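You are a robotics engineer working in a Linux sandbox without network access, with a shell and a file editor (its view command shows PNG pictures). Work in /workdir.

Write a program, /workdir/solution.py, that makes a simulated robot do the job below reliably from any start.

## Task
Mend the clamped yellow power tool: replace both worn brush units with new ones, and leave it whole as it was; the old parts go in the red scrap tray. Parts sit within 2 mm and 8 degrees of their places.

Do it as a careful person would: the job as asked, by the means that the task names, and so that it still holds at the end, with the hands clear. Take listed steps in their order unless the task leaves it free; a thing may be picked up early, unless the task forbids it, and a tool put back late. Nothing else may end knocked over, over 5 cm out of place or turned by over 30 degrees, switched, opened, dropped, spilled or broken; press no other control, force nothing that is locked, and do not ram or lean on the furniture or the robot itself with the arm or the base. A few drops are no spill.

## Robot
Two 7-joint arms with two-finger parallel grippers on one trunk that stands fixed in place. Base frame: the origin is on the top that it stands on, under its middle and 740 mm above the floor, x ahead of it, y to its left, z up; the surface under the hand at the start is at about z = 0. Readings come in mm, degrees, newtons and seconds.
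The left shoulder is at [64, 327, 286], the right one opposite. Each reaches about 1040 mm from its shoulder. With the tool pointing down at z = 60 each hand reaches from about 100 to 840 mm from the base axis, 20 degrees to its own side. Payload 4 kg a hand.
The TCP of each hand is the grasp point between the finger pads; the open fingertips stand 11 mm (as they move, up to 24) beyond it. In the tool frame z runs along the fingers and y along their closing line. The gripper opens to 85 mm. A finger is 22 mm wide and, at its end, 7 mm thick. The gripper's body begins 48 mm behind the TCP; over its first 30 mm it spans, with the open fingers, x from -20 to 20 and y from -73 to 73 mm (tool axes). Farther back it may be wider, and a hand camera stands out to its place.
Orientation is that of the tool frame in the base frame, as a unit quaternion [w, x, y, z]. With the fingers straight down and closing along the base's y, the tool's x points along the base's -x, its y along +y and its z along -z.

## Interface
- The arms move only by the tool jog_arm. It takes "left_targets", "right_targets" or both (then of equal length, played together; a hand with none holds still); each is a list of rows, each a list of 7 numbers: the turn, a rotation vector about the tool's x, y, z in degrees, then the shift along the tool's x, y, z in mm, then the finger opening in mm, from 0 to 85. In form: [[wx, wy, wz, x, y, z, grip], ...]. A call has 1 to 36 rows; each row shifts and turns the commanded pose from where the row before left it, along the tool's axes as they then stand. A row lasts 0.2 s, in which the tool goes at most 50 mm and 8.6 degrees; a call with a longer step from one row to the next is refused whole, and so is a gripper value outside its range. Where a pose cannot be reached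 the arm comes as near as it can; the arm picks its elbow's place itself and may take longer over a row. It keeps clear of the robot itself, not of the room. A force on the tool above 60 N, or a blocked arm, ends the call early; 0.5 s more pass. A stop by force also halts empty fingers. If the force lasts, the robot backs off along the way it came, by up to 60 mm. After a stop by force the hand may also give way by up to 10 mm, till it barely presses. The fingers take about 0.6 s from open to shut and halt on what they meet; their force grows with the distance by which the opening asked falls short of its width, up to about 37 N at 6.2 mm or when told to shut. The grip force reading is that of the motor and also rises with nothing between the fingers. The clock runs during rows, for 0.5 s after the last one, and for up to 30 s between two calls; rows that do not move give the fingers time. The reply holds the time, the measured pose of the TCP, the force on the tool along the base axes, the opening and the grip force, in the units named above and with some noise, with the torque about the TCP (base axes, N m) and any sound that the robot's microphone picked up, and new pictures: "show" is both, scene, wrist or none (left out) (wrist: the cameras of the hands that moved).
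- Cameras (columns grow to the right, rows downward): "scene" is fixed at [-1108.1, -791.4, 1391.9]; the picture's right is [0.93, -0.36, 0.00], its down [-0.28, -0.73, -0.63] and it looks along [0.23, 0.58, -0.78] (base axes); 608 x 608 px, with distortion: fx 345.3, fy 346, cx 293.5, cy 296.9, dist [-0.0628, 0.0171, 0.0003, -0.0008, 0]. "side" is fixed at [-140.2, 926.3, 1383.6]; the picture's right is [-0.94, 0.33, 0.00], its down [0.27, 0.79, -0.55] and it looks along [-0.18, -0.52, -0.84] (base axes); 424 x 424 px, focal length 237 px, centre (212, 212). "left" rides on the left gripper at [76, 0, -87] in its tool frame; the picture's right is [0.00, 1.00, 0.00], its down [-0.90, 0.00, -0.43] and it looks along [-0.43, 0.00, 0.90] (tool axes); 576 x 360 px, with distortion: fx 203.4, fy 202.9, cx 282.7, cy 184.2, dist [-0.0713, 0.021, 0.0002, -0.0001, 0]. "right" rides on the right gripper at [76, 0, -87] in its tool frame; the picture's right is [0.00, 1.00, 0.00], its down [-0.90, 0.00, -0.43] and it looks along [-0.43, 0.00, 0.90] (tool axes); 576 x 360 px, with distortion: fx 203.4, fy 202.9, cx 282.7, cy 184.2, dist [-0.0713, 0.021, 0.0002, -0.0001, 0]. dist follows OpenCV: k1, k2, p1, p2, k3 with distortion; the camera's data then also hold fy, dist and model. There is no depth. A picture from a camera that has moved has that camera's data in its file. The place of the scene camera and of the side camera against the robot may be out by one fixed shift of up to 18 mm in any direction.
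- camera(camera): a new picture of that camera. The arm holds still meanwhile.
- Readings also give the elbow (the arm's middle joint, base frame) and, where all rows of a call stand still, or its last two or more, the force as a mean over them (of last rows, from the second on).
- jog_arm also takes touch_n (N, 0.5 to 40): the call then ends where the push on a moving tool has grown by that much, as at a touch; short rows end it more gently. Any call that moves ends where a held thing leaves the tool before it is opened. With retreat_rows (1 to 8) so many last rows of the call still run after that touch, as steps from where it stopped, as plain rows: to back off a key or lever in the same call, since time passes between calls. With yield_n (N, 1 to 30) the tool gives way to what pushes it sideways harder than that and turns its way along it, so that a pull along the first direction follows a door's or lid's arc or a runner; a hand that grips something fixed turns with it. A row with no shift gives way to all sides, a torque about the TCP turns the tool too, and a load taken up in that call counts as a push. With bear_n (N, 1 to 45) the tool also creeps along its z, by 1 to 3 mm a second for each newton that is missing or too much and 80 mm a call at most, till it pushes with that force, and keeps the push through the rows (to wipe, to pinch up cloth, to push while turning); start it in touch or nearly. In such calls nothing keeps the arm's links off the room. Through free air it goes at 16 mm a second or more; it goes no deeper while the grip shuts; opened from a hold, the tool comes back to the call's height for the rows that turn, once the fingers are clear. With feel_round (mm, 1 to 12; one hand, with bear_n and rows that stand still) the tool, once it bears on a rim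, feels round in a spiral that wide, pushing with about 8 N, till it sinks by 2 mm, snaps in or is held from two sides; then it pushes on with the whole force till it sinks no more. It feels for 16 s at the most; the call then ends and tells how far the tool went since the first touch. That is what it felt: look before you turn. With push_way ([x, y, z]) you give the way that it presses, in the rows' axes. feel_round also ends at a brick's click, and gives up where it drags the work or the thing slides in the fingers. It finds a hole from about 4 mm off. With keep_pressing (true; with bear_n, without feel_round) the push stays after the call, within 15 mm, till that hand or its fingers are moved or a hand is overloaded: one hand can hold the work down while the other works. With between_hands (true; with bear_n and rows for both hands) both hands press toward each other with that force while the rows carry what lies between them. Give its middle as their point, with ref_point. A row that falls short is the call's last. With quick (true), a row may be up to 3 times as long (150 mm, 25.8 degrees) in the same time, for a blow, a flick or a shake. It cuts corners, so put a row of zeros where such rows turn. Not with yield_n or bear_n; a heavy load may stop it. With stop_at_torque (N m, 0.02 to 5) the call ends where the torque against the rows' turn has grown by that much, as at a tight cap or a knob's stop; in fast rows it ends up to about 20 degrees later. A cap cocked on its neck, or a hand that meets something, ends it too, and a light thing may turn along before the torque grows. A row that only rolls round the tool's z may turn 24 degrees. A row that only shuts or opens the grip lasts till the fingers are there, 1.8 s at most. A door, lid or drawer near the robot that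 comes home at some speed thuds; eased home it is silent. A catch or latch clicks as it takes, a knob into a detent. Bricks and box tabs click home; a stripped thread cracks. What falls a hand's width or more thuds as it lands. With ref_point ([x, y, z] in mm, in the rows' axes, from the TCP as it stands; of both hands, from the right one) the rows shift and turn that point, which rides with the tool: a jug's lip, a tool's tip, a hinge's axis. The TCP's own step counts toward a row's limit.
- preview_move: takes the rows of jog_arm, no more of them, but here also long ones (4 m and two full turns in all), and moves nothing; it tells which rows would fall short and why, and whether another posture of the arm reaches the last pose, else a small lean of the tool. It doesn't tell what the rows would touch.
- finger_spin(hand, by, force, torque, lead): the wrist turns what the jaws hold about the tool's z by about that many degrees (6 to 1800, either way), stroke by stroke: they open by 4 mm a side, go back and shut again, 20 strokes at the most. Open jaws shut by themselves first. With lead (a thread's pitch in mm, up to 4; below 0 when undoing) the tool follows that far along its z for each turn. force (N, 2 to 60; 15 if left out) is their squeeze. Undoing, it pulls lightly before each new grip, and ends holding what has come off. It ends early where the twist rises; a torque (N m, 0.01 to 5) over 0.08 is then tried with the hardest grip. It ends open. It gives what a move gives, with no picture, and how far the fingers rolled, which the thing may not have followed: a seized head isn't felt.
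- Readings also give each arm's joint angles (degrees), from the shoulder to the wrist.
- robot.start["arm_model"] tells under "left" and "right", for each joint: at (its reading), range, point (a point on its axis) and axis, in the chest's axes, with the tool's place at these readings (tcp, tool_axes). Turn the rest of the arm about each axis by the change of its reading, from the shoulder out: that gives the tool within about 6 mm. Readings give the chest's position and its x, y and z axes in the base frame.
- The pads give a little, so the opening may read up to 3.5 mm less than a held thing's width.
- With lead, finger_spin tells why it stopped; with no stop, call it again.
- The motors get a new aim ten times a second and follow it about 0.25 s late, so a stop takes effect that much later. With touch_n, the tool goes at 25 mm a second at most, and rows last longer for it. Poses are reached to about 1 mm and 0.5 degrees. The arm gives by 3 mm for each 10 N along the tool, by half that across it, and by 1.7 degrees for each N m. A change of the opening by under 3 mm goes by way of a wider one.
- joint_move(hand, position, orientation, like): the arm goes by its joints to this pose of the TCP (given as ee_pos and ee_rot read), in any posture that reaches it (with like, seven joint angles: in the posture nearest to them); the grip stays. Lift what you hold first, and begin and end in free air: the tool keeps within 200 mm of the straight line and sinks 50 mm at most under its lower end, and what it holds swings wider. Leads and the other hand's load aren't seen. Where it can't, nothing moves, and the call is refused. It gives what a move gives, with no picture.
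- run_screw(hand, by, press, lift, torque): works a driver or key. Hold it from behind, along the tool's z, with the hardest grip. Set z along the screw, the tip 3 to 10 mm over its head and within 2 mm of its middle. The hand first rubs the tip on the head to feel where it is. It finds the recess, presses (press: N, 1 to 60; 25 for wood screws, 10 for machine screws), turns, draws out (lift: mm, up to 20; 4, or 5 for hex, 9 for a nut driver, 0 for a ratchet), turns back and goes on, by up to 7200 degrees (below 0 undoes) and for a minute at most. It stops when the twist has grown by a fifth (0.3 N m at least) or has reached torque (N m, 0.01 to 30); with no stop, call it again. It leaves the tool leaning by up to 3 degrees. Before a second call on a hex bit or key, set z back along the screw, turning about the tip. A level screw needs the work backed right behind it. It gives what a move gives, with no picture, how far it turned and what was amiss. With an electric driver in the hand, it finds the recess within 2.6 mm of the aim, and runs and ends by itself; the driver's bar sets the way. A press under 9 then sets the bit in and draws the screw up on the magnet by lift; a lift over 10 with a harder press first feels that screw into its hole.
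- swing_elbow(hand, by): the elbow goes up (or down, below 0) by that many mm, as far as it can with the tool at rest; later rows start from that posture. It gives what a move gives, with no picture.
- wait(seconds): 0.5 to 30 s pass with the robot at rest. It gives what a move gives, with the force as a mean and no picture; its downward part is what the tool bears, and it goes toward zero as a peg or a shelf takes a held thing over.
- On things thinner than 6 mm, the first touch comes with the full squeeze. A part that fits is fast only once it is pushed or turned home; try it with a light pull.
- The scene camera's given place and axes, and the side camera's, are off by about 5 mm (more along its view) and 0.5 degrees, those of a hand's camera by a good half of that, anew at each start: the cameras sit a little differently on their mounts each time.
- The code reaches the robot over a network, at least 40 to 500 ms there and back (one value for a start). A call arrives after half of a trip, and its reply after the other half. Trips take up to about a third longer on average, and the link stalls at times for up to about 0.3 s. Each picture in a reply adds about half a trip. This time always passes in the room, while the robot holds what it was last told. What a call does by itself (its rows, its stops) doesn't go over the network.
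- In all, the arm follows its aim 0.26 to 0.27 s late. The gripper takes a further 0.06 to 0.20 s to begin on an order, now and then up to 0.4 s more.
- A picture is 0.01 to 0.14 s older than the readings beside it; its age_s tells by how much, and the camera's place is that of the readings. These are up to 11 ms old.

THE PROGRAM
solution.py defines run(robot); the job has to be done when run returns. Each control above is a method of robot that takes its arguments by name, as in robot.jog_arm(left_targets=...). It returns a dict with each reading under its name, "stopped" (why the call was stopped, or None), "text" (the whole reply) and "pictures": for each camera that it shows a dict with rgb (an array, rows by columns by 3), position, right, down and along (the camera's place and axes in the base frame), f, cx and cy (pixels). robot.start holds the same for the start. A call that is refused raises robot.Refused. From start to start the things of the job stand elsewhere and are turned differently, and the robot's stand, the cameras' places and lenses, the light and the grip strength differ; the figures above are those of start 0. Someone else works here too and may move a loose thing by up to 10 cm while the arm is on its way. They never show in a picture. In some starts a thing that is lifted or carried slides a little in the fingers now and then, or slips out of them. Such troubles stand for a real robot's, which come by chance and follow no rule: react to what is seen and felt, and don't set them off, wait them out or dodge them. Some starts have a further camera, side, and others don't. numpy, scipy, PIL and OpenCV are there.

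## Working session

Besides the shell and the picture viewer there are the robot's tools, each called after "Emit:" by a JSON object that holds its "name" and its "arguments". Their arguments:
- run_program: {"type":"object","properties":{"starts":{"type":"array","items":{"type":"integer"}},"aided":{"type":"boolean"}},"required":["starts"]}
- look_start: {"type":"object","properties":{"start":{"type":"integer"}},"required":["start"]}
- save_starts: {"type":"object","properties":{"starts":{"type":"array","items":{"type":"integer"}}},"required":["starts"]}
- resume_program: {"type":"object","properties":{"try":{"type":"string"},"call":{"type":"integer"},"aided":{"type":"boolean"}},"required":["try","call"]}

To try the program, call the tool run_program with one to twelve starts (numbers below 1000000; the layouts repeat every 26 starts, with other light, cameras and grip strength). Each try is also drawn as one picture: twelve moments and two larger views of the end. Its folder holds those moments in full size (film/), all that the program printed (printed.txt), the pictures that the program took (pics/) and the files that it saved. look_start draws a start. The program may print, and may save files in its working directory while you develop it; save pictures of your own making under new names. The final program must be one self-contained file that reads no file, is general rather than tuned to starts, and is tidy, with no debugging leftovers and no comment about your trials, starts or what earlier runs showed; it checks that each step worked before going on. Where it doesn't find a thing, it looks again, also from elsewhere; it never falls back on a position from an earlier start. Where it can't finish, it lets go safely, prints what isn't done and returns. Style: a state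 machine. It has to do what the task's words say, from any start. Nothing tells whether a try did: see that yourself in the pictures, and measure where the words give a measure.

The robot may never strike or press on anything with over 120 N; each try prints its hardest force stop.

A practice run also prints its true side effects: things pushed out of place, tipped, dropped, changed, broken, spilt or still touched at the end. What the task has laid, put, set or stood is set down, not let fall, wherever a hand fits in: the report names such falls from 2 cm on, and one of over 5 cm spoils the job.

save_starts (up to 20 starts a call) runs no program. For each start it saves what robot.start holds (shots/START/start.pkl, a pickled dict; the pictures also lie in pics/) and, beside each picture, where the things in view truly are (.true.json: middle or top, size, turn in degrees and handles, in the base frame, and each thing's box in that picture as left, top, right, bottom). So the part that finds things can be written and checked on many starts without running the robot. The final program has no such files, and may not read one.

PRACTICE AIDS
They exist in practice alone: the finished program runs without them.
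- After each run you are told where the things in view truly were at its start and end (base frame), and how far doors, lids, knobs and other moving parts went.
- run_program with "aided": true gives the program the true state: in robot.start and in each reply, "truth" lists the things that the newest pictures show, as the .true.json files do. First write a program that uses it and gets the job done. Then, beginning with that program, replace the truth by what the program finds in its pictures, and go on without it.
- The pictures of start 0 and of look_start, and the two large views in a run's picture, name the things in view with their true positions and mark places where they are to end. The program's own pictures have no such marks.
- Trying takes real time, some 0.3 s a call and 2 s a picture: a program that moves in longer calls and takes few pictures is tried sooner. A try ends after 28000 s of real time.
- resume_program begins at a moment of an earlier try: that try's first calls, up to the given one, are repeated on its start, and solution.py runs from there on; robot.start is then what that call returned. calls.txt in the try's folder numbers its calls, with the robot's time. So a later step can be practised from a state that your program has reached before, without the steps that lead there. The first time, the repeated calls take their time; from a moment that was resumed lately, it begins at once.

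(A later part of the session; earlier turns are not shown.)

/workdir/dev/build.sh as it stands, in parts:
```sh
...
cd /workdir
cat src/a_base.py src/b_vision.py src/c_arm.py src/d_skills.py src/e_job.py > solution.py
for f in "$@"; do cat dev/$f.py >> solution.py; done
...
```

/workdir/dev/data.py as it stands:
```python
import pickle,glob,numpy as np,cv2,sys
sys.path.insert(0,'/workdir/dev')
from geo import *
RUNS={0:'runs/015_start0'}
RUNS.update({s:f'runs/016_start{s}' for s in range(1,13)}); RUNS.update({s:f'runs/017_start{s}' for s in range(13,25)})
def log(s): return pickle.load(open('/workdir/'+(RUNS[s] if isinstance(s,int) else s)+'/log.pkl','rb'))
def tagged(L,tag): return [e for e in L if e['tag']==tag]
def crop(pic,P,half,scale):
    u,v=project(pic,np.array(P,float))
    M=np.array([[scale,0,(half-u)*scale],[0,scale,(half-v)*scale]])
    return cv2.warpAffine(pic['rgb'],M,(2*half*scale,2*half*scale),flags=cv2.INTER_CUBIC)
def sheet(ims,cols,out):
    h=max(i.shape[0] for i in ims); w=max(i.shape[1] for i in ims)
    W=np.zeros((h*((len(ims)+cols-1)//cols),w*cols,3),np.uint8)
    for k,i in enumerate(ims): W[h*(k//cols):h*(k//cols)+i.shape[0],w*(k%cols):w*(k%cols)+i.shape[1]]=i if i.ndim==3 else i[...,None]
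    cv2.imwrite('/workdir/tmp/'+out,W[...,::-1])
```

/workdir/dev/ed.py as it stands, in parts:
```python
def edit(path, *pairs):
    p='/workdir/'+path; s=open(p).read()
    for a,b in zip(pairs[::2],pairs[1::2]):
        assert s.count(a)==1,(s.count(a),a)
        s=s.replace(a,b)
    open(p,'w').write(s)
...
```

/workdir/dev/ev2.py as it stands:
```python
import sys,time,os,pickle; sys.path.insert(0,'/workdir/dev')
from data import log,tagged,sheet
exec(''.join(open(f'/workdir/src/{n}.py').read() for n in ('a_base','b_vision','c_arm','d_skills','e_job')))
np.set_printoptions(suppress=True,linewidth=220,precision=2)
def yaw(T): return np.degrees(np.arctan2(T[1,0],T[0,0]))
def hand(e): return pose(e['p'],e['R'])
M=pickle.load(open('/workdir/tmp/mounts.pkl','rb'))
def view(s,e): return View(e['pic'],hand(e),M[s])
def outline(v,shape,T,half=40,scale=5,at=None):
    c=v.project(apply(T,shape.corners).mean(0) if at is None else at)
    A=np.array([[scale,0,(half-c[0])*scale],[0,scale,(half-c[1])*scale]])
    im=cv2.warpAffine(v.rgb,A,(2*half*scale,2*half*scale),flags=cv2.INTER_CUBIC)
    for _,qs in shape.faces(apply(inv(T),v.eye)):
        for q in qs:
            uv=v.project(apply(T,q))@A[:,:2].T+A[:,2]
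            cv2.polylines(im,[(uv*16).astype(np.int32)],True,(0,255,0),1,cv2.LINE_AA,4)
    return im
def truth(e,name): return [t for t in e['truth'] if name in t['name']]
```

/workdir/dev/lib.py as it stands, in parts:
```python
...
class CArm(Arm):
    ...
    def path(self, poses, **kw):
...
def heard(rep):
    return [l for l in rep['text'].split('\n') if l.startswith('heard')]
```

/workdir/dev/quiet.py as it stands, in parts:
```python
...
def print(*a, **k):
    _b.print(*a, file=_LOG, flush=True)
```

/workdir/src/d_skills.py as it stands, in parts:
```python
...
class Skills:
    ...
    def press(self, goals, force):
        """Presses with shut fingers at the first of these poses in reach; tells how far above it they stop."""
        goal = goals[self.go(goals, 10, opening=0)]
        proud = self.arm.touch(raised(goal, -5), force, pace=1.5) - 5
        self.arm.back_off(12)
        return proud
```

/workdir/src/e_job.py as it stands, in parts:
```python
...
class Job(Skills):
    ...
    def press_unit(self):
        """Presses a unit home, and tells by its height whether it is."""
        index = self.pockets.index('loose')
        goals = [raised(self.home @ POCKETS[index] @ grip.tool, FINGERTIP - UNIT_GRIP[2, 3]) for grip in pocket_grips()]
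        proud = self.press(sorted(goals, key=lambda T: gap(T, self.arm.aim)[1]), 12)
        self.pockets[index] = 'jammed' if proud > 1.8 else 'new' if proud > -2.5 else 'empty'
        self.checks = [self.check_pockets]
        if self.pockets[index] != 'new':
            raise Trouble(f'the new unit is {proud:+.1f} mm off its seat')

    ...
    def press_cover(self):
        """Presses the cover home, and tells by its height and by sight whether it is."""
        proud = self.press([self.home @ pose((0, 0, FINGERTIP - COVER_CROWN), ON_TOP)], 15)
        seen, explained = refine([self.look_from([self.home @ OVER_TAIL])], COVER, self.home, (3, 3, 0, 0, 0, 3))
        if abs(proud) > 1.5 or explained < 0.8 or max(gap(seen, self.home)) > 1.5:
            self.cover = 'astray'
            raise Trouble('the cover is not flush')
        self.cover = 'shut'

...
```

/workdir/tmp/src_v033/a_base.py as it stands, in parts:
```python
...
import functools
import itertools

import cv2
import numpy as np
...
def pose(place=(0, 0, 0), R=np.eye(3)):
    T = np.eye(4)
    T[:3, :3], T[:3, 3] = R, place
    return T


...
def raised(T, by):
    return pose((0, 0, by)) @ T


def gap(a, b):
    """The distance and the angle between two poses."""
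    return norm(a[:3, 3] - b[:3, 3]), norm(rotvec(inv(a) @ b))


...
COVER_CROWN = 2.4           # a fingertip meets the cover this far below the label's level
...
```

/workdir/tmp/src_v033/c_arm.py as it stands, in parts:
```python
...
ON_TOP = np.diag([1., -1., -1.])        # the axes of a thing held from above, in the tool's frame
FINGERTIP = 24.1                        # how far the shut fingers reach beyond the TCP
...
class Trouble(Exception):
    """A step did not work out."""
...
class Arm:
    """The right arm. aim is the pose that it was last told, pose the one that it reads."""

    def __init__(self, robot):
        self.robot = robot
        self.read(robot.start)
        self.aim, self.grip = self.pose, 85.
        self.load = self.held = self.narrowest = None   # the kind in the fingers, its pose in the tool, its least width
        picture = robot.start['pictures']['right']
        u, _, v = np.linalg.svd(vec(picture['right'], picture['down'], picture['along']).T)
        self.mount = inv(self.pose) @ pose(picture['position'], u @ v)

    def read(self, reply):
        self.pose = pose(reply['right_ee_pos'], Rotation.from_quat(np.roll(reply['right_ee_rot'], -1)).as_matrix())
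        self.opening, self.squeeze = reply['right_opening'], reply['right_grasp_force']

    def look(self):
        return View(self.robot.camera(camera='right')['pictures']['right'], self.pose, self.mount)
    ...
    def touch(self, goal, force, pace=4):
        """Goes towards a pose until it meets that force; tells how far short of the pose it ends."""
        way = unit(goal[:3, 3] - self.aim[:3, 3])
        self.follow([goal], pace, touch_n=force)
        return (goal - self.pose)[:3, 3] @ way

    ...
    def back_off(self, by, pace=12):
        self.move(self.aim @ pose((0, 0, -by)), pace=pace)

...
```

Emit:
{"name": "run_program", "arguments": {"starts": [84567,77003,52846,90211,1044,211,9,6], "aided": true}}

```text
start 84567: the program ran to its end; ended at 380 s after 221 calls; force stops 0; side effects: none; picture: runs/043_start84567/film.png
truly, at the start (base frame, mm): tail cover middle [151.0, 5.0, 68.0], turned -90.0 degrees; scrap tray top [31.0, -210.0, 4.0], turned -93.0 degrees; grinder leaflet middle [346.0, 200.0, 133.0], turned -77.0 degrees; loose mains plug middle [427.0, -160.0, 12.0], turned -90.0 degrees; black mains lead middle [377.0, -194.0, 8.0]
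truly, at the end (base frame, mm): tail cover middle [151.0, 5.0, 68.0], turned -90.0 degrees; worn brush unit middle [53.0, -214.0, 17.0], turned -92.0 degrees; worn brush unit middle [22.0, -215.0, 17.0], turned 93.0 degrees; scrap tray top [31.0, -210.0, 4.0], turned -93.0 degrees; grinder leaflet middle [346.0, 200.0, 133.0], turned -77.0 degrees; spares tray middle [4.0, 127.0, 4.0], turned -77.0 degrees; black mains lead middle [377.0, -194.0, 8.0]; loose mains plug middle [427.0, -160.0, 12.0], turned -90.0 degrees; red scrap tray middle [31.0, -210.0, 11.0], turned -93.0 degrees
Done: both brush units are new, the worn ones are in the scrap tray and the cover is shut.

start 77003: the program ran to its end; ended at 370 s after 220 calls; force stops 0; side effects: none; picture: runs/043_start77003/film.png
truly, at the start (base frame, mm): tail cover middle [151.0, 5.0, 68.0], turned -90.0 degrees; scrap tray top [31.0, -210.0, 4.0], turned -93.0 degrees; grinder leaflet middle [368.0, 242.0, 133.0], turned -90.0 degrees; loose mains plug middle [427.0, -160.0, 12.0], turned -90.0 degrees; black mains lead middle [377.0, -194.0, 8.0]
truly, at the end (base frame, mm): tail cover middle [151.0, 5.0, 68.0], turned -90.0 degrees; worn brush unit middle [54.0, -218.0, 17.0], turned -93.0 degrees; worn brush unit middle [21.0, -217.0, 17.0], turned 87.0 degrees; scrap tray top [31.0, -210.0, 4.0], turned -93.0 degrees; grinder leaflet middle [368.0, 242.0, 133.0], turned -90.0 degrees; black mains lead middle [377.0, -194.0, 8.0]; spares tray middle [26.0, 178.0, 4.0], turned -93.0 degrees; loose mains plug middle [427.0, -160.0, 12.0], turned -90.0 degrees; red scrap tray middle [31.0, -210.0, 11.0], turned -93.0 degrees
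Done: both brush units are new, the worn ones are in the scrap tray and the cover is shut.

start 52846: the program ran to its end; ended at 379 s after 223 calls; force stops 0; side effects: none; picture: runs/043_start52846/film.png
truly, at the start (base frame, mm): tail cover middle [151.0, 5.0, 68.0], turned -90.0 degrees; scrap tray top [31.0, -210.0, 4.0], turned -93.0 degrees; grinder leaflet middle [468.0, 214.0, 133.0], turned -95.0 degrees; loose mains plug middle [428.0, -160.0, 12.0], turned -90.0 degrees; black mains lead middle [377.0, -194.0, 8.0]
truly, at the end (base frame, mm): tail cover middle [151.0, 5.0, 68.0], turned -90.0 degrees; worn brush unit middle [49.0, -216.0, 17.0], turned -92.0 degrees; worn brush unit middle [20.0, -213.0, 17.0], turned 92.0 degrees; scrap tray top [31.0, -210.0, 4.0], turned -93.0 degrees; grinder leaflet middle [468.0, 214.0, 133.0], turned -95.0 degrees; black mains lead middle [377.0, -194.0, 8.0]; loose mains plug middle [428.0, -160.0, 12.0], turned -90.0 degrees; spares tray middle [12.0, 197.0, 4.0], turned -115.0 degrees; red scrap tray middle [31.0, -210.0, 11.0], turned -93.0 degrees
Done: both brush units are new, the worn ones are in the scrap tray and the cover is shut.

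start 90211: the program ran to its end; ended at 441 s after 220 calls; force stops 0; side effects: none; picture: runs/043_start90211/film.png
truly, at the start (base frame, mm): tail cover middle [151.0, 5.0, 68.0], turned -90.0 degrees; scrap tray top [31.0, -210.0, 4.0], turned -93.0 degrees; grinder leaflet middle [368.0, 242.0, 133.0], turned -90.0 degrees; loose mains plug middle [427.0, -160.0, 12.0], turned -90.0 degrees; black mains lead middle [377.0, -194.0, 8.0]; stator middle [208.0, 645.0, 33.0], turned -90.0 degrees
truly, at the end (base frame, mm): tail cover middle [151.0, 5.0, 68.0], turned -90.0 degrees; worn brush unit middle [53.0, -215.0, 17.0], turned -92.0 degrees; worn brush unit middle [23.0, -221.0, 17.0], turned 83.0 degrees; scrap tray top [31.0, -210.0, 4.0], turned -93.0 degrees; grinder leaflet middle [368.0, 242.0, 133.0], turned -90.0 degrees; black mains lead middle [377.0, -194.0, 8.0]; loose mains plug middle [427.0, -160.0, 12.0], turned -90.0 degrees; spares tray middle [26.0, 178.0, 4.0], turned -93.0 degrees; stator middle [208.0, 645.0, 33.0], turned -90.0 degrees; red scrap tray middle [31.0, -210.0, 11.0], turned -93.0 degrees
Done: both brush units are new, the worn ones are in the scrap tray and the cover is shut.

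start 1044: the program ran to its end; ended at 372 s after 224 calls; force stops 0; side effects: none; picture: runs/043_start1044/film.png
truly, at the start (base frame, mm): tail cover middle [151.0, 5.0, 68.0], turned -90.0 degrees; scrap tray top [31.0, -210.0, 4.0], turned -93.0 degrees; grinder leaflet middle [425.0, 165.0, 133.0], turned -102.0 degrees; loose mains plug middle [427.0, -160.0, 12.0], turned -90.0 degrees; black mains lead middle [377.0, -194.0, 8.0]; stator middle [208.0, 645.0, 33.0], turned -90.0 degrees
truly, at the end (base frame, mm): tail cover middle [151.0, 5.0, 68.0], turned -90.0 degrees; worn brush unit middle [54.0, -214.0, 17.0], turned -94.0 degrees; worn brush unit middle [24.0, -213.0, 17.0], turned 93.0 degrees; scrap tray top [31.0, -210.0, 4.0], turned -93.0 degrees; grinder leaflet middle [425.0, 165.0, 133.0], turned -102.0 degrees; spares tray middle [10.0, 127.0, 4.0], turned -75.0 degrees; black mains lead middle [377.0, -194.0, 8.0]; loose mains plug middle [427.0, -160.0, 12.0], turned -90.0 degrees; red scrap tray middle [31.0, -210.0, 11.0], turned -93.0 degrees; stator middle [208.0, 645.0, 33.0], turned -90.0 degrees
Done: both brush units are new, the worn ones are in the scrap tray and the cover is shut.

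start 211: the program ran to its end; ended at 406 s after 220 calls; force stops 0; side effects: none; picture: runs/043_start211/film.png
truly, at the start (base frame, mm): tail cover middle [151.0, 5.0, 68.0], turned -90.0 degrees; scrap tray top [31.0, -210.0, 4.0], turned -93.0 degrees; grinder leaflet middle [472.0, 106.0, 133.0], turned -97.0 degrees; loose mains plug middle [428.0, -160.0, 12.0], turned -90.0 degrees; black mains lead middle [377.0, -194.0, 8.0]
truly, at the end (base frame, mm): tail cover middle [151.0, 5.0, 68.0], turned -90.0 degrees; worn brush unit middle [54.0, -219.0, 17.0], turned -92.0 degrees; worn brush unit middle [16.0, -219.0, 17.0], turned 90.0 degrees; scrap tray top [31.0, -210.0, 4.0], turned -93.0 degrees; grinder leaflet middle [472.0, 106.0, 133.0], turned -97.0 degrees; black mains lead middle [377.0, -194.0, 8.0]; loose mains plug middle [428.0, -160.0, 12.0], turned -90.0 degrees; spares tray middle [23.0, 178.0, 4.0], turned -85.0 degrees; red scrap tray middle [31.0, -210.0, 11.0], turned -93.0 degrees
Done: both brush units are new, the worn ones are in the scrap tray and the cover is shut.

start 9: the program ran to its end; ended at 463 s after 220 calls; force stops 0; side effects: none; picture: runs/043_start9/film.png
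truly, at the start (base frame, mm): tail cover middle [151.0, 5.0, 68.0], turned -90.0 degrees; scrap tray top [31.0, -210.0, 4.0], turned -93.0 degrees; grinder leaflet middle [452.0, 107.0, 133.0], turned -97.0 degrees; motor leaflet middle [435.0, 830.0, 133.0], turned -90.0 degrees; loose mains plug middle [427.0, -160.0, 12.0], turned -90.0 degrees; black mains lead middle [377.0, -194.0, 8.0]; stator middle [208.0, 645.0, 33.0], turned -90.0 degrees
truly, at the end (base frame, mm): tail cover middle [151.0, 5.0, 68.0], turned -90.0 degrees; worn brush unit middle [52.0, -215.0, 17.0], turned -93.0 degrees; worn brush unit middle [20.0, -218.0, 17.0], turned 82.0 degrees; scrap tray top [31.0, -210.0, 4.0], turned -93.0 degrees; grinder leaflet middle [452.0, 107.0, 133.0], turned -97.0 degrees; motor leaflet middle [435.0, 830.0, 133.0], turned -90.0 degrees; stator middle [208.0, 645.0, 33.0], turned -90.0 degrees; black mains lead middle [377.0, -194.0, 8.0]; loose mains plug middle [427.0, -160.0, 12.0], turned -90.0 degrees; spares tray middle [9.0, 158.0, 4.0], turned -105.0 degrees; red scrap tray middle [31.0, -210.0, 11.0], turned -93.0 degrees
Done: both brush units are new, the worn ones are in the scrap tray and the cover is shut.

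start 6: the program ran to its end; ended at 451 s after 223 calls; force stops 0; side effects: none; picture: runs/043_start6/film.png
truly, at the start (base frame, mm): tail cover middle [151.0, 5.0, 68.0], turned -90.0 degrees; scrap tray top [31.0, -210.0, 4.0], turned -93.0 degrees; grinder leaflet middle [367.0, 96.0, 133.0], turned -90.0 degrees; loose mains plug middle [427.0, -160.0, 12.0], turned -90.0 degrees; black mains lead middle [377.0, -194.0, 8.0]
truly, at the end (base frame, mm): tail cover middle [151.0, 5.0, 68.0], turned -90.0 degrees; worn brush unit middle [53.0, -213.0, 17.0], turned -93.0 degrees; worn brush unit middle [21.0, -213.0, 17.0], turned 86.0 degrees; scrap tray top [31.0, -210.0, 4.0], turned -93.0 degrees; grinder leaflet middle [367.0, 96.0, 133.0], turned -90.0 degrees; spares tray middle [21.0, 137.0, 4.0], turned -66.0 degrees; black mains lead middle [377.0, -194.0, 8.0]; loose mains plug middle [427.0, -160.0, 12.0], turned -90.0 degrees; red scrap tray middle [31.0, -210.0, 11.0], turned -93.0 degrees
Done: both brush units are new, the worn ones are in the scrap tray and the cover is shut.
```

```bash
cd /workdir; cat > dev/margins.py <<'EOF'
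import sys, glob, re, collections, numpy as np
S=collections.defaultdict(list)
for f in [f for p in sys.argv[1:] for f in sorted(glob.glob(p+'/log.txt'))]:
    st=''; k=0; tag=f.split('/')[1]
    for l in open(f):
        if l.startswith('=='): st=l.split()[1]; k=0; S['n '+st].append((1,tag)); continue
        if m:=re.search(r'proud (\S+)',l): S['proud '+st].append((float(m[1]),tag))
        if m:=re.search(r'calibrate (\d+)',l): S['calib'].append((int(m[1]),tag))
        if m:=re.search(r'fit (\d+)v .* q (\S+) moved \[(.*)\]',l):
            S[f'q {st} {m[1]}v'].append((float(m[2]),tag)); S[f'moved {st} {m[1]}v'].append((np.linalg.norm([float(x) for x in m[3].split()]),tag))
        if m:=re.search(r'match (\w+) \w+ (?:unit )?(0\.\d+)',l): S[f'match {st} {m[1]}'].append((float(m[2]),tag))
        if 'feel_round' in l: S['feel'].append((1,tag))
        if m:=re.search(r'soot (\d+)',l): S['soot '+st].append((int(m[1]),tag))
        if m:=re.search(r"'touch_n': (\d+)\} \[\s*(\S+)\s+(\S+)\s+(\S+)\s*\].*stopped",l): S[f'stop z {st} {m[1]}N'].append((float(m[4]),tag))
        if 'snap' in l or 'click' in l: S['heard '+st].append((1,tag))
for k in sorted(S):
    v=sorted(S[k]); a=np.array([x for x,_ in v])
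    print(f'{k:32s} n={len(v):3d}' + ('' if k[0] in 'nfh' else f' min {a[0]:.2f} ({v[0][1]}) med {np.median(a):.2f} max {a[-1]:.2f} ({v[-1][1]})'))
EOF
python3 dev/margins.py 'runs/036*' 'runs/041*' 'runs/043*'
```

```text
calib                            n= 24 min 1745.00 (043_start6) med 2781.50 max 3140.00 (043_start90211)
feel                             n=  1
heard close_cover                n= 23
heard press_cover                n=  7
match check_tray scrap           n= 48 min 0.78 (036_start52846) med 0.80 max 0.83 (043_start6)
match fetch_cover tail           n= 48 min 0.77 (043_start1044) med 0.90 max 0.95 (043_start77003)
match fetch_unit new             n=100 min 0.49 (041_start84567) med 0.84 max 0.91 (041_start73456)
match scrap_unit scrap           n= 48 min 0.76 (041_start128901) med 0.79 max 0.82 (041_start95678)
moved close_cover 1v             n= 23 min 0.14 (043_start211) med 0.97 max 6.78 (043_start90211)
moved fetch_cover 1v             n= 24 min 0.00 (043_start1044) med 0.25 max 0.81 (041_start139012)
moved fetch_cover 2v             n= 24 min 0.37 (043_start77003) med 1.61 max 2.92 (043_start1044)
moved fetch_unit 1v              n= 48 min 0.00 (041_start73456) med 0.22 max 1.30 (041_start51234)
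moved fetch_unit 2v              n= 48 min 3.65 (041_start51234) med 5.23 max 7.50 (043_start90211)
moved find_grinder 2v            n= 24 min 0.32 (043_start9) med 1.43 max 2.97 (041_start84567)
moved open_cover 1v              n= 24 min 0.14 (041_start51234) med 0.58 max 1.45 (041_start62345)
moved press_cover 1v             n= 23 min 0.00 (041_start128901) med 0.14 max 0.36 (043_start77003)
moved seat_unit 1v               n= 47 min 0.00 (036_start1044) med 0.50 max 2.80 (041_start84567)
moved survey 7v                  n= 24 min 0.73 (043_start1044) med 2.47 max 5.30 (043_start6)
n check_pockets                  n=120
n check_tray                     n= 48
n close_cover                    n= 23
n end                            n= 23
n fetch_cover                    n= 24
n fetch_unit                     n= 53
n find_grinder                   n= 24
n open_cover                     n= 24
n press_cover                    n= 23
n press_unit                     n= 47
n pull_unit                      n= 48
n scrap_unit                     n= 48
n seat_unit                      n= 48
n set_aside                      n= 25
n survey                         n= 24
proud press_cover                n= 23 min -1.04 (041_start106789) med -0.42 max 0.27 (036_start52846)
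proud press_unit                 n= 47 min -1.45 (041_start106789) med -0.64 max -0.01 (043_start211)
q close_cover 1v                 n= 23 min 0.88 (041_start128901) med 0.91 max 0.95 (043_start6)
q fetch_cover 1v                 n= 24 min 0.86 (041_start95678) med 0.92 max 0.97 (043_start6)
q fetch_cover 2v                 n= 24 min 0.95 (041_start117890) med 0.97 max 0.98 (043_start90211)
q fetch_unit 1v                  n= 48 min 0.64 (041_start95678) med 0.76 max 0.89 (041_start150123)
q fetch_unit 2v                  n= 48 min 0.77 (043_start9) med 0.84 max 0.90 (041_start73456)
q find_grinder 2v                n= 24 min 0.96 (041_start139012) med 0.99 max 1.00 (043_start52846)
q open_cover 1v                  n= 24 min 0.89 (041_start117890) med 0.91 max 0.95 (043_start6)
q press_cover 1v                 n= 23 min 0.95 (041_start95678) med 0.97 max 0.99 (043_start1044)
q seat_unit 1v                   n= 47 min 0.65 (041_start106789) med 0.81 max 0.89 (041_start95678)
q survey 7v                      n= 24 min 0.96 (041_start117890) med 0.98 max 0.99 (043_start1044)
soot check_tray                  n= 48 min 353.00 (041_start95678) med 617.00 max 946.00 (043_start6)
soot scrap_unit                  n= 48 min 0.00 (036_start1044) med 180.50 max 465.00 (041_start161234)
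stop z close_cover 15N           n= 23 min 77.70 (041_start128901) med 78.80 max 86.20 (043_start90211)
stop z press_cover 15N           n=  2 min 104.20 (036_start52846) med 104.25 max 104.30 (043_start77003)
stop z press_unit 12N            n= 18 min 94.50 (043_start211) med 94.80 max 95.10 (041_start62345)
stop z scrap_unit 3N             n= 48 min 42.60 (043_start52846) med 44.95 max 47.00 (041_start106789)
stop z seat_unit 10N             n= 44 min 85.90 (041_start51234) med 87.20 max 90.00 (043_start77003)
stop z seat_unit 6N              n= 44 min 86.00 (041_start51234) med 87.35 max 98.10 (036_start1044)
stop z set_aside 3N              n= 25 min 22.60 (043_start77003) med 23.30 max 42.50 (041_start84567)
```

```bash
cd /workdir; for f in runs/036*/log.txt runs/041*/log.txt runs/043*/log.txt; do echo -n "$(echo $f | cut -d/ -f2) "; awk '/^==/{st=$2} /heard/{n=split($0,a,"heard:"); printf "%s:%s |", st, a[2]}' $f; echo; done; grep -A12 "== close_cover" runs/043_start90211/log.txt | cut -c1-200; grep -A8 "== press_cover" runs/043_start90211/log.txt | cut -c1-200
```

```text
036_start1044 open_cover: pop |close_cover: snap |close_cover: pop |press_cover: snap |
036_start52846 open_cover: pop |close_cover: snap |
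036_start77003 open_cover: pop |close_cover: snap |close_cover: pop |press_cover: snap |
036_start90211 open_cover: pop |close_cover: snap |
041_start106789 open_cover: pop |close_cover: snap |
041_start117890 open_cover: pop |close_cover: snap |close_cover: pop |press_cover: snap |
041_start128901 open_cover: pop |close_cover: snap |
041_start139012 open_cover: pop |close_cover: snap |close_cover: pop |press_cover: snap |
041_start150123 open_cover: pop |close_cover: snap |
041_start161234 open_cover: pop |close_cover: snap |
041_start40013 open_cover: pop |close_cover: snap |
041_start51234 open_cover: pop |close_cover: snap |
041_start62345 open_cover: pop |close_cover: snap |close_cover: pop |press_cover: snap |
041_start73456 open_cover: pop |close_cover: snap |
041_start84567 open_cover: pop |
041_start95678 open_cover: pop |close_cover: snap |close_cover: pop |press_cover: snap |
043_start1044 open_cover: pop |close_cover: snap |close_cover: pop |press_cover: snap |
043_start211 open_cover: pop |close_cover: snap |
043_start52846 open_cover: pop |close_cover: snap |
043_start6 open_cover: pop |close_cover: snap |
043_start77003 open_cover: pop |close_cover: snap |
043_start84567 open_cover: pop |close_cover: snap |
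043_start9 open_cover: pop |close_cover: snap |
043_start90211 open_cover: pop |close_cover: snap |
== close_cover cover=astray ['new', 'new'] scrapped=2 real 519 scra[[33,-210]]
   #198 t398 n7  [ 318.2 -323.2  128.2] yaw 0.5 z[ 0.  0. -1.] f [0.1, -0.2, 0.4] open 57.1 31.5  
   #199 t402 n16  [151.7   2.7 127.3] yaw 89.7 z[-0.02  0.01 -1.  ] f [-0.4, 0.3, -0.2] open 56.6 31.7  
   #200 t404 n3 {'touch_n': 8} [151.9   2.6 120.3] yaw 89.7 z[-0.02  0.01 -1.  ] f [0.0, 0.0, -0.4] open 56.6 31.4  
   look 30 | tail [152.0, 1.0, 102.0] y-90.0 t10 | worn [53.0, -215.0, 17.0] y-92.0 t0 | red  [31.0, -210.0, 11.0] y-93.0 t0
      fit 1v [154.7   2.5 117.1] yaw 89.6 z[ 0.17 -0.02  0.98] q 0.93 moved [ 0.6 -2.9 -6.1]
   #202 t406 n4  [149.1   5.3 112.2] yaw 89.5 z[ 0.14 -0.   -0.99] f [0.0, 0.3, -0.1] open 56.6 31.3  
   #203 t408 n7 {'touch_n': 5} [148.7   6.3  93.8] yaw 89.5 z[ 0.14 -0.   -0.99] f [-0.6, 0.5, 0.1] open 56.6 31.3  
   #204 t412 n11 {'touch_n': 15} [147.5   6.4  86.2] yaw 90.1 z[ 0.15 -0.   -0.99] f [-2.4, 0.7, 0.1] open 56.6 31.4 stopped in row 10 (right hand): the forc heard: snap
   #205 t413 n3  [148.7   6.   86.2] yaw 90.1 z[ 0.15 -0.   -0.99] f [0.8, -0.6, -0.2] open 75.0 0.0  
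   #206 t415 n6  [144.    7.1 120.9] yaw 90.1 z[ 0.15 -0.   -0.99] f [0.5, 0.2, 0.3] open 75.0 0.1  
== press_cover cover=on ['new', 'new'] scrapped=2 real 553 tail[[151,6]] scra[[33,-210]]
   #208 t418 n3  [143.9   7.  120.4] yaw 90.1 z[ 0.15 -0.   -0.99] f [0.3, 0.0, 0.2] open 0.1 26.0  
== press_cover cover=on ['new', 'new'] scrapped=2 real 553 tail[[151,6]] scra[[33,-210]]
   #208 t418 n3  [143.9   7.  120.4] yaw 90.1 z[ 0.15 -0.   -0.99] f [0.3, 0.0, 0.2] open 0.1 26.0  
   #209 t420 n6  [151.7   5.4 120.7] yaw 89.9 z[-0. -0. -1.] f [0.1, -0.5, -0.3] open 0.1 25.7  
   #210 t422 n3 {'touch_n': 8} [151.8   5.7 114.9] yaw 89.9 z[-0. -0. -1.] f [-0.4, -0.1, 0.5] open 0.1 25.2  
   #211 t425 n11 {'touch_n': 15} [151.5   6.4 104. ] yaw 89.8 z[ 0.  0. -1.] f [-0.9, -1.4, 13.3] open 0.1 21.5  
   #212 t426 n4  [151.3   6.6 111.4] yaw 89.8 z[ 0.  0. -1.] f [-0.1, 0.3, 0.1] open 0.1 26.1  
      proud -0.52
   #214 t429 n6  [151.6   5.6 151.4] yaw 89.8 z[ 0.  0. -1.] f [-0.4, -0.3, 0.7] open 0.1 25.8  
   #215 t431 n6  [152.  -29.9 150.5] yaw 89.8 z[ 0.  0. -1.] f [0.0, 1.4, -0.2] open 0.1 26.0  
```

```bash
cd /workdir; for r in 043_start1044 041_start117890 041_start95678 043_start211; do echo $r; awk '/== close_cover/{p=1} p' runs/$r/log.txt | grep -E "#|fit|proud" | sed -n '4,15p' | sed 's/stopped in row/s/; s/(right hand): the forc//' | cut -c1-170; done
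```

```text
043_start1044
      fit 1v [151.    2.2 124.2] yaw 90.1 z[ 0.02 -0.03  1.  ] q 0.89 moved [1.1 0.1 1. ]
   #205 t342 n5  [151.9   3.  103.8] yaw 89.6 z[-0.02 -0.22 -0.98] f [0.2, 0.3, -0.9] open 57.9 24.0  
   #206 t344 n7 {'touch_n': 5} [151.    4.8  85.7] yaw 89.7 z[-0.02 -0.22 -0.98] f [0.3, 0.0, -0.5] open 57.9 23.7  
   #207 t346 n11 {'touch_n': 15} [151.1   5.9  77.7] yaw 89.5 z[-0.01 -0.21 -0.98] f [-0.2, 3.9, -0.8] open 57.9 24.1 s 11  heard: snap
   #208 t348 n3  [151.2   5.3  77.6] yaw 89.7 z[-0.01 -0.22 -0.98] f [0.0, 0.1, 0.3] open 73.9 0.1  heard: pop
   #209 t350 n6  [152.2  12.2 111.5] yaw 89.6 z[-0.01 -0.22 -0.98] f [0.3, 0.1, -1.3] open 73.9 0.0  
   #211 t351 n4  [152.5  13.4 124.3] yaw 89.6 z[-0.01 -0.22 -0.98] f [1.0, -0.1, 0.1] open 73.9 0.0  
   #212 t353 n3  [152.5  13.4 124. ] yaw 89.6 z[-0.01 -0.22 -0.98] f [-0.2, 0.4, -0.1] open 0.0 19.5  
   #213 t355 n6  [151.6   4.7 123.4] yaw 90.1 z[-0.01 -0.01 -1.  ] f [-1.1, 0.9, 0.8] open 0.0 19.3  
   #214 t356 n4 {'touch_n': 8} [151.1   5.3 113.9] yaw 90.1 z[-0. -0. -1.] f [-0.7, -0.6, 0.0] open 0.0 20.0  
   #215 t359 n10 {'touch_n': 15} [151.3   5.3 104. ] yaw 90.1 z[-0.  0. -1.] f [-0.5, -2.9, 12.6] open 0.0 14.2  heard: snap
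   #216 t360 n4  [151.8   5.5 111.1] yaw 90.1 z[-0.  0. -1.] f [0.6, -0.2, -0.3] open 0.0 18.9  
041_start117890
      fit 1v [152.    1.9 123.9] yaw 89.1 z[ 0.03 -0.02  1.  ] q 0.91 moved [ 0.5 -0.   0.5]
   #205 t347 n5  [150.7   3.6 106.1] yaw 89.6 z[ 0.01  0.   -1.  ] f [0.4, 0.1, -0.1] open 58.1 31.6  
   #206 t349 n7 {'touch_n': 5} [150.6   5.7  86.3] yaw 89.7 z[ 0.01  0.   -1.  ] f [0.1, -3.6, 0.8] open 58.1 32.1  
   #207 t352 n11 {'touch_n': 15} [150.9   4.9  78.4] yaw 89.7 z[ 0.01  0.   -1.  ] f [-0.6, -0.5, 1.2] open 58.1 31.5 s 11  heard: snap
   #208 t354 n3  [152.3   5.4  78.4] yaw 89.7 z[ 0.01  0.   -1.  ] f [0.2, -0.6, 0.2] open 73.7 0.0  heard: pop
   #209 t355 n6  [151.5   6.4 113.8] yaw 89.7 z[ 0.01  0.01 -1.  ] f [-0.8, -0.4, 0.0] open 73.7 0.0  
   #211 t357 n4  [150.8   5.7 125.9] yaw 89.7 z[ 0.01  0.01 -1.  ] f [1.0, 0.2, -1.0] open 73.7 0.0  
   #212 t359 n3  [150.8   5.6 125.6] yaw 89.7 z[ 0.01  0.   -1.  ] f [-0.2, 0.4, -0.2] open 0.0 25.6  
   #213 t360 n4 {'touch_n': 8} [151.4   6.7 114.8] yaw 89.8 z[-0.  0. -1.] f [0.2, 0.2, -0.6] open 0.0 26.7  
   #214 t363 n11 {'touch_n': 15} [152.    5.9 104.2] yaw 89.8 z[ 0.    0.01 -1.  ] f [0.8, -1.1, 9.9] open 0.0 21.7  heard: snap
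   #215 t364 n4  [151.8   5.3 111.3] yaw 89.8 z[ 0.  0. -1.] f [0.1, 0.5, -0.8] open 0.0 26.1  
      proud -0.26
041_start95678
      fit 1v [150.5   2.  125.2] yaw 89.0 z[ 0.04 -0.03  1.  ] q 0.89 moved [ 0.7 -0.   0.9]
   #204 t400 n5  [151.4   4.2 104.8] yaw 89.7 z[ 0.  0. -1.] f [0.7, -0.8, 0.4] open 57.9 36.6  
   #205 t403 n7 {'touch_n': 5} [151.3   5.4  86.5] yaw 89.7 z[ 0. -0. -1.] f [-0.1, 0.3, 0.2] open 57.9 36.7  
   #206 t406 n11 {'touch_n': 15} [151.1   5.4  79.4] yaw 89.8 z[ 0. -0. -1.] f [0.7, 0.3, 1.4] open 57.8 36.0 s 11  heard: snap
   #207 t408 n3  [150.9   4.4  79.4] yaw 89.8 z[ 0. -0. -1.] f [-0.3, -0.9, 0.6] open 74.9 0.0  heard: pop
   #208 t410 n6  [151.    4.5 114.5] yaw 89.8 z[ 0.  0. -1.] f [-0.3, 0.0, -0.8] open 74.9 0.1  
   #210 t412 n4  [151.3   5.  126.1] yaw 89.8 z[ 0.  0. -1.] f [-0.5, -0.3, 0.0] open 74.9 0.1  
   #211 t414 n3  [151.2   4.8 125.9] yaw 89.8 z[ 0. -0. -1.] f [-1.1, 0.0, -0.7] open 0.0 22.3  
   #212 t415 n4 {'touch_n': 8} [151.2   5.2 114.8] yaw 90.3 z[ 0.  0. -1.] f [0.7, 0.2, -0.1] open 0.0 22.5  
   #213 t418 n11 {'touch_n': 15} [151.2   5.8 103.8] yaw 90.2 z[ 0.  0. -1.] f [-0.7, -2.6, 12.4] open 0.0 27.0  heard: snap
   #214 t420 n4  [150.8   5.1 111.5] yaw 90.3 z[ 0.  0. -1.] f [-0.6, -0.5, 0.4] open 0.0 22.7  
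      proud -0.95
043_start211
      fit 1v [151.3   0.5 122.5] yaw 89.2 z[ 0.04 -0.03  1.  ] q 0.94 moved [-0.   0.1  0.1]
   #202 t374 n5  [152.5   4.8 104.1] yaw 90.3 z[-0.01 -0.   -1.  ] f [0.5, 0.1, -0.2] open 58.0 33.9  
   #203 t376 n7 {'touch_n': 5} [150.9   6.3  85.8] yaw 90.3 z[-0.01 -0.   -1.  ] f [-0.7, 0.3, -0.6] open 58.0 34.0  
   #204 t379 n11 {'touch_n': 15} [151.2   5.6  78. ] yaw 90.0 z[-0.01 -0.   -1.  ] f [-0.6, 0.0, 0.3] open 58.0 33.5 s 11  heard: snap
   #205 t381 n3  [151.2   5.5  78. ] yaw 90.0 z[-0.01 -0.   -1.  ] f [-0.1, 0.2, 0.1] open 73.9 0.0  
   #206 t383 n6  [152.3   6.6 113.5] yaw 89.8 z[-0. -0. -1.] f [0.1, -0.6, -0.5] open 73.9 0.0  
   #208 t385 n4  [151.2   6.5 125.1] yaw 90.0 z[-0. -0. -1.] f [0.2, -0.9, -0.2] open 73.9 0.0  
   #209 t387 n3  [151.1   6.4 124.7] yaw 90.0 z[-0.01 -0.   -1.  ] f [-0.2, 0.0, -0.3] open 0.0 24.6  
   #210 t389 n4 {'touch_n': 8} [151.2   6.4 113.7] yaw 90.0 z[-0.01 -0.   -1.  ] f [0.1, 0.1, 1.4] open 0.0 24.6  
   #211 t391 n10 {'touch_n': 15} [151.6   6.2 104. ] yaw 89.9 z[ 0.01  0.   -1.  ] f [2.2, -3.7, 12.5] open 0.0 23.9  
   #212 t393 n4  [151.1   6.  111.1] yaw 90.0 z[ 0.  0. -1.] f [-0.4, -0.5, 0.9] open 0.0 24.6  
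      proud 0.18
```

```bash
cd /workdir; awk '/DROP/{n++} n>=1' runs/032_start9/log.txt | awk '/DROP/{n++} /close_cover/{c=1} c' | grep -E "^==|fit |touch_n': 4|match|DROP" | head -40 | cut -c1-190; cat dev/mkdrop.py | head -30; python3 - <<'EOF'
exec(open('/workdir/dev/ev2.py').read())
import cv2
L=log('runs/032_start9')
t=[cv2.resize(cv2.cvtColor(e['pic']['rgb'],cv2.COLOR_RGB2BGR),None,fx=1.1,fy=1.1) for e in L[36:42]]
cv2.imwrite('/workdir/tmp/a.png',np.vstack([np.hstack(t[i:i+2]) for i in (0,2,4)]))
EOF
```

```text
"""usage: mkdrop.py "{start: [(state, test), ...]}" -> dev/drop.py"""
import sys, pickle
D = eval(sys.argv[1]); tab = []
for s, d in D.items():
    st = pickle.load(open(f'/workdir/shots/{s}/start.pkl', 'rb'))
    tab.append((list(map(float, st['left_ee_pos'])) + list(map(float, st['right_ee_pos'])), d))
open('/workdir/dev/drop.py', 'w').write(f'''

_DROPS = {tab!r}
def _setup(job):
    st = job.arm.robot.start; key = vec(*st['left_ee_pos'], *st['right_ee_pos'])
    best = min(_DROPS, key=lambda d: norm(key - d[0]))
    _S['job'] = job; _S['drops'] = list(best[1]) if norm(key - best[0]) < 3 else []; _p('drops', _S['drops'])
def _meddle(proxy, k):
    arm = _S['job'].arm; rows = k['right_targets']
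    if arm.load and _S['drops'] and _S['drops'][0][0] == _S['state']:
        test = _S['drops'][0][1]; T = arm.aim
        for i, r in enumerate(rows):
            T = T @ pose(r[3:6], turn(*r[:3])); x, y, z = T[:3, 3]
            if eval(test):
                _S['drops'].pop(0); _p('   DROP at', T[:3, 3].round()); g = rows[0][6]
                wide = min(85, arm.opening + 9); z6 = [0] * 6
                more = [r[:6] + [wide] for r in rows[i:i + 1]]
                return dict(right_targets=(rows[:i] + more + [z6 + [wide]] * 3 + [z6 + [g]] * 5)[:36])
    return k
''')
```

View /workdir/tmp/a.png

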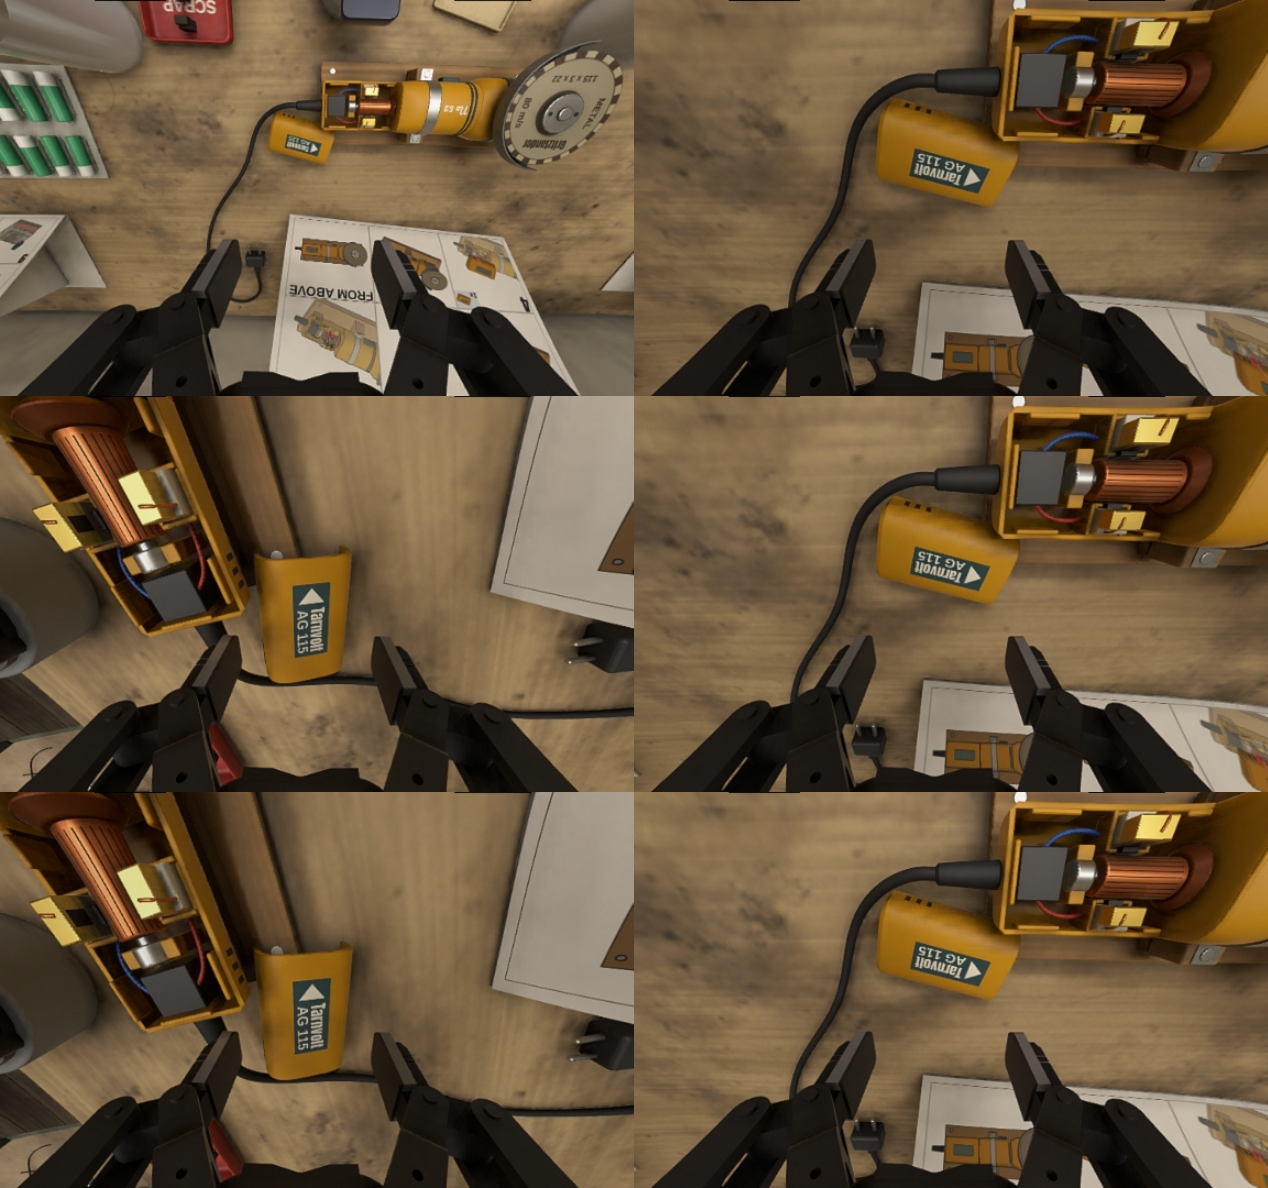

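```bash
cd /workdir; python3 - <<'EOF'
import sys; sys.path.insert(0,'/workdir/dev')
from ed import *
edit('src/a_base.py','import itertools\n','import itertools\nimport re\n')
edit('src/c_arm.py',
'''        self.robot = robot
        self.read(robot.start)
''','''        self.robot, self.sound = robot, ''
        self.read(robot.start)
''',
'''    """The right arm. aim is the pose that it was last told, pose the one that it reads."""''',
'''    """The right arm. aim is the pose that it was last told, pose the one that it reads, sound the last one heard."""''',
'''        self.opening, self.squeeze = reply['right_opening'], reply['right_grasp_force']
''','''        self.opening, self.squeeze = reply['right_opening'], reply['right_grasp_force']
        *_, self.sound = self.sound, *re.findall(r'^heard:.*\\b(\\w+)', reply.get('text', ''), re.MULTILINE)
''')
edit('src/d_skills.py',
'''        proud = self.arm.touch(raised(goal, -5), force, pace=1.5) - 5
        self.arm.back_off(12)
''','''        proud = self.arm.touch(raised(goal, -8), force, pace=1.5) - 8
        self.arm.back_off(15)
''')
edit('src/e_job.py',
"""'new' if proud > -2.5 else 'empty'""","""'new' if proud > -3.5 else 'empty'""",
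'''        """Presses the cover home, and tells by its height and by sight whether it is."""
        proud = self.press([self.home @ pose((0, 0, FINGERTIP - COVER_CROWN), ON_TOP)], 15)
''','''        """Presses the cover home, and tells whether it is by its height, by its catch's last sound and by sight."""
        proud = self.press([self.home @ pose((0, 0, FINGERTIP - COVER_CROWN), ON_TOP)], 17)
''',
'''        if abs(proud) > 1.5 or explained < 0.8 or max(gap(seen, self.home)) > 1.5:
            self.cover = 'astray'
            raise Trouble('the cover is not flush')
''','''        if not -3 < proud < 1.5 or self.arm.sound == 'pop' or explained < 0.8 or max(gap(seen, self.home)) > 1.5:
            self.cover = 'astray'
            raise Trouble('the cover has not snapped home')
''')
EOF
python3 - <<'EOF'
import re
for text in ('a\nheard: snap\nb','heard: snap, pop','heard: pop, snap\n','nothing',"heard: a thud."):
    sound='old'
    *_, sound = sound, *re.findall(r'^heard:.*\b(\w+)', text, re.MULTILINE)
    print(repr(text), sound)
EOF
grep -h -o "heard:.*" runs/0[2-4]*/log.txt | sort | uniq -c | sort -rn | head -20
dev/build.sh trace; awk 'length>120' src/*.py
```

```text
'a\nheard: snap\nb' snap
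'heard: snap, pop' pop
'heard: pop, snap\n' snap
'nothing' old
'heard: a thud.' thud
     92 heard: pop
     64 heard: snap
     17 heard: thud
1279 solution.py
```

```bash
cd /workdir && ls && cat dev/build.sh && wc -l src/*.py solution.py && ls runs | tail -30
```

```text
__pycache__
dev
pics
runs
shots
solution.py
src
start0
tmp
#!/bin/bash
cd /workdir
cat src/a_base.py src/b_vision.py src/c_arm.py src/d_skills.py src/e_job.py > solution.py
for f in "$@"; do cat dev/$f.py >> solution.py; done
python3 -m pyflakes solution.py 2>/dev/null; python3 -m py_compile solution.py && wc -l solution.py
   174 src/a_base.py
   277 src/b_vision.py
   152 src/c_arm.py
   301 src/d_skills.py
   315 src/e_job.py
  1279 solution.py
  2498 total
035_start90211
036_start1044
036_start52846
036_start77003
036_start90211
037_start77003
038_start77003
039_start77003
040_start77003
041_start106789
041_start117890
041_start128901
041_start139012
041_start150123
041_start161234
041_start40013
041_start51234
041_start62345
041_start73456
041_start84567
041_start95678
042_start84567
043_start1044
043_start211
043_start52846
043_start6
043_start77003
043_start84567
043_start9
043_start90211
```

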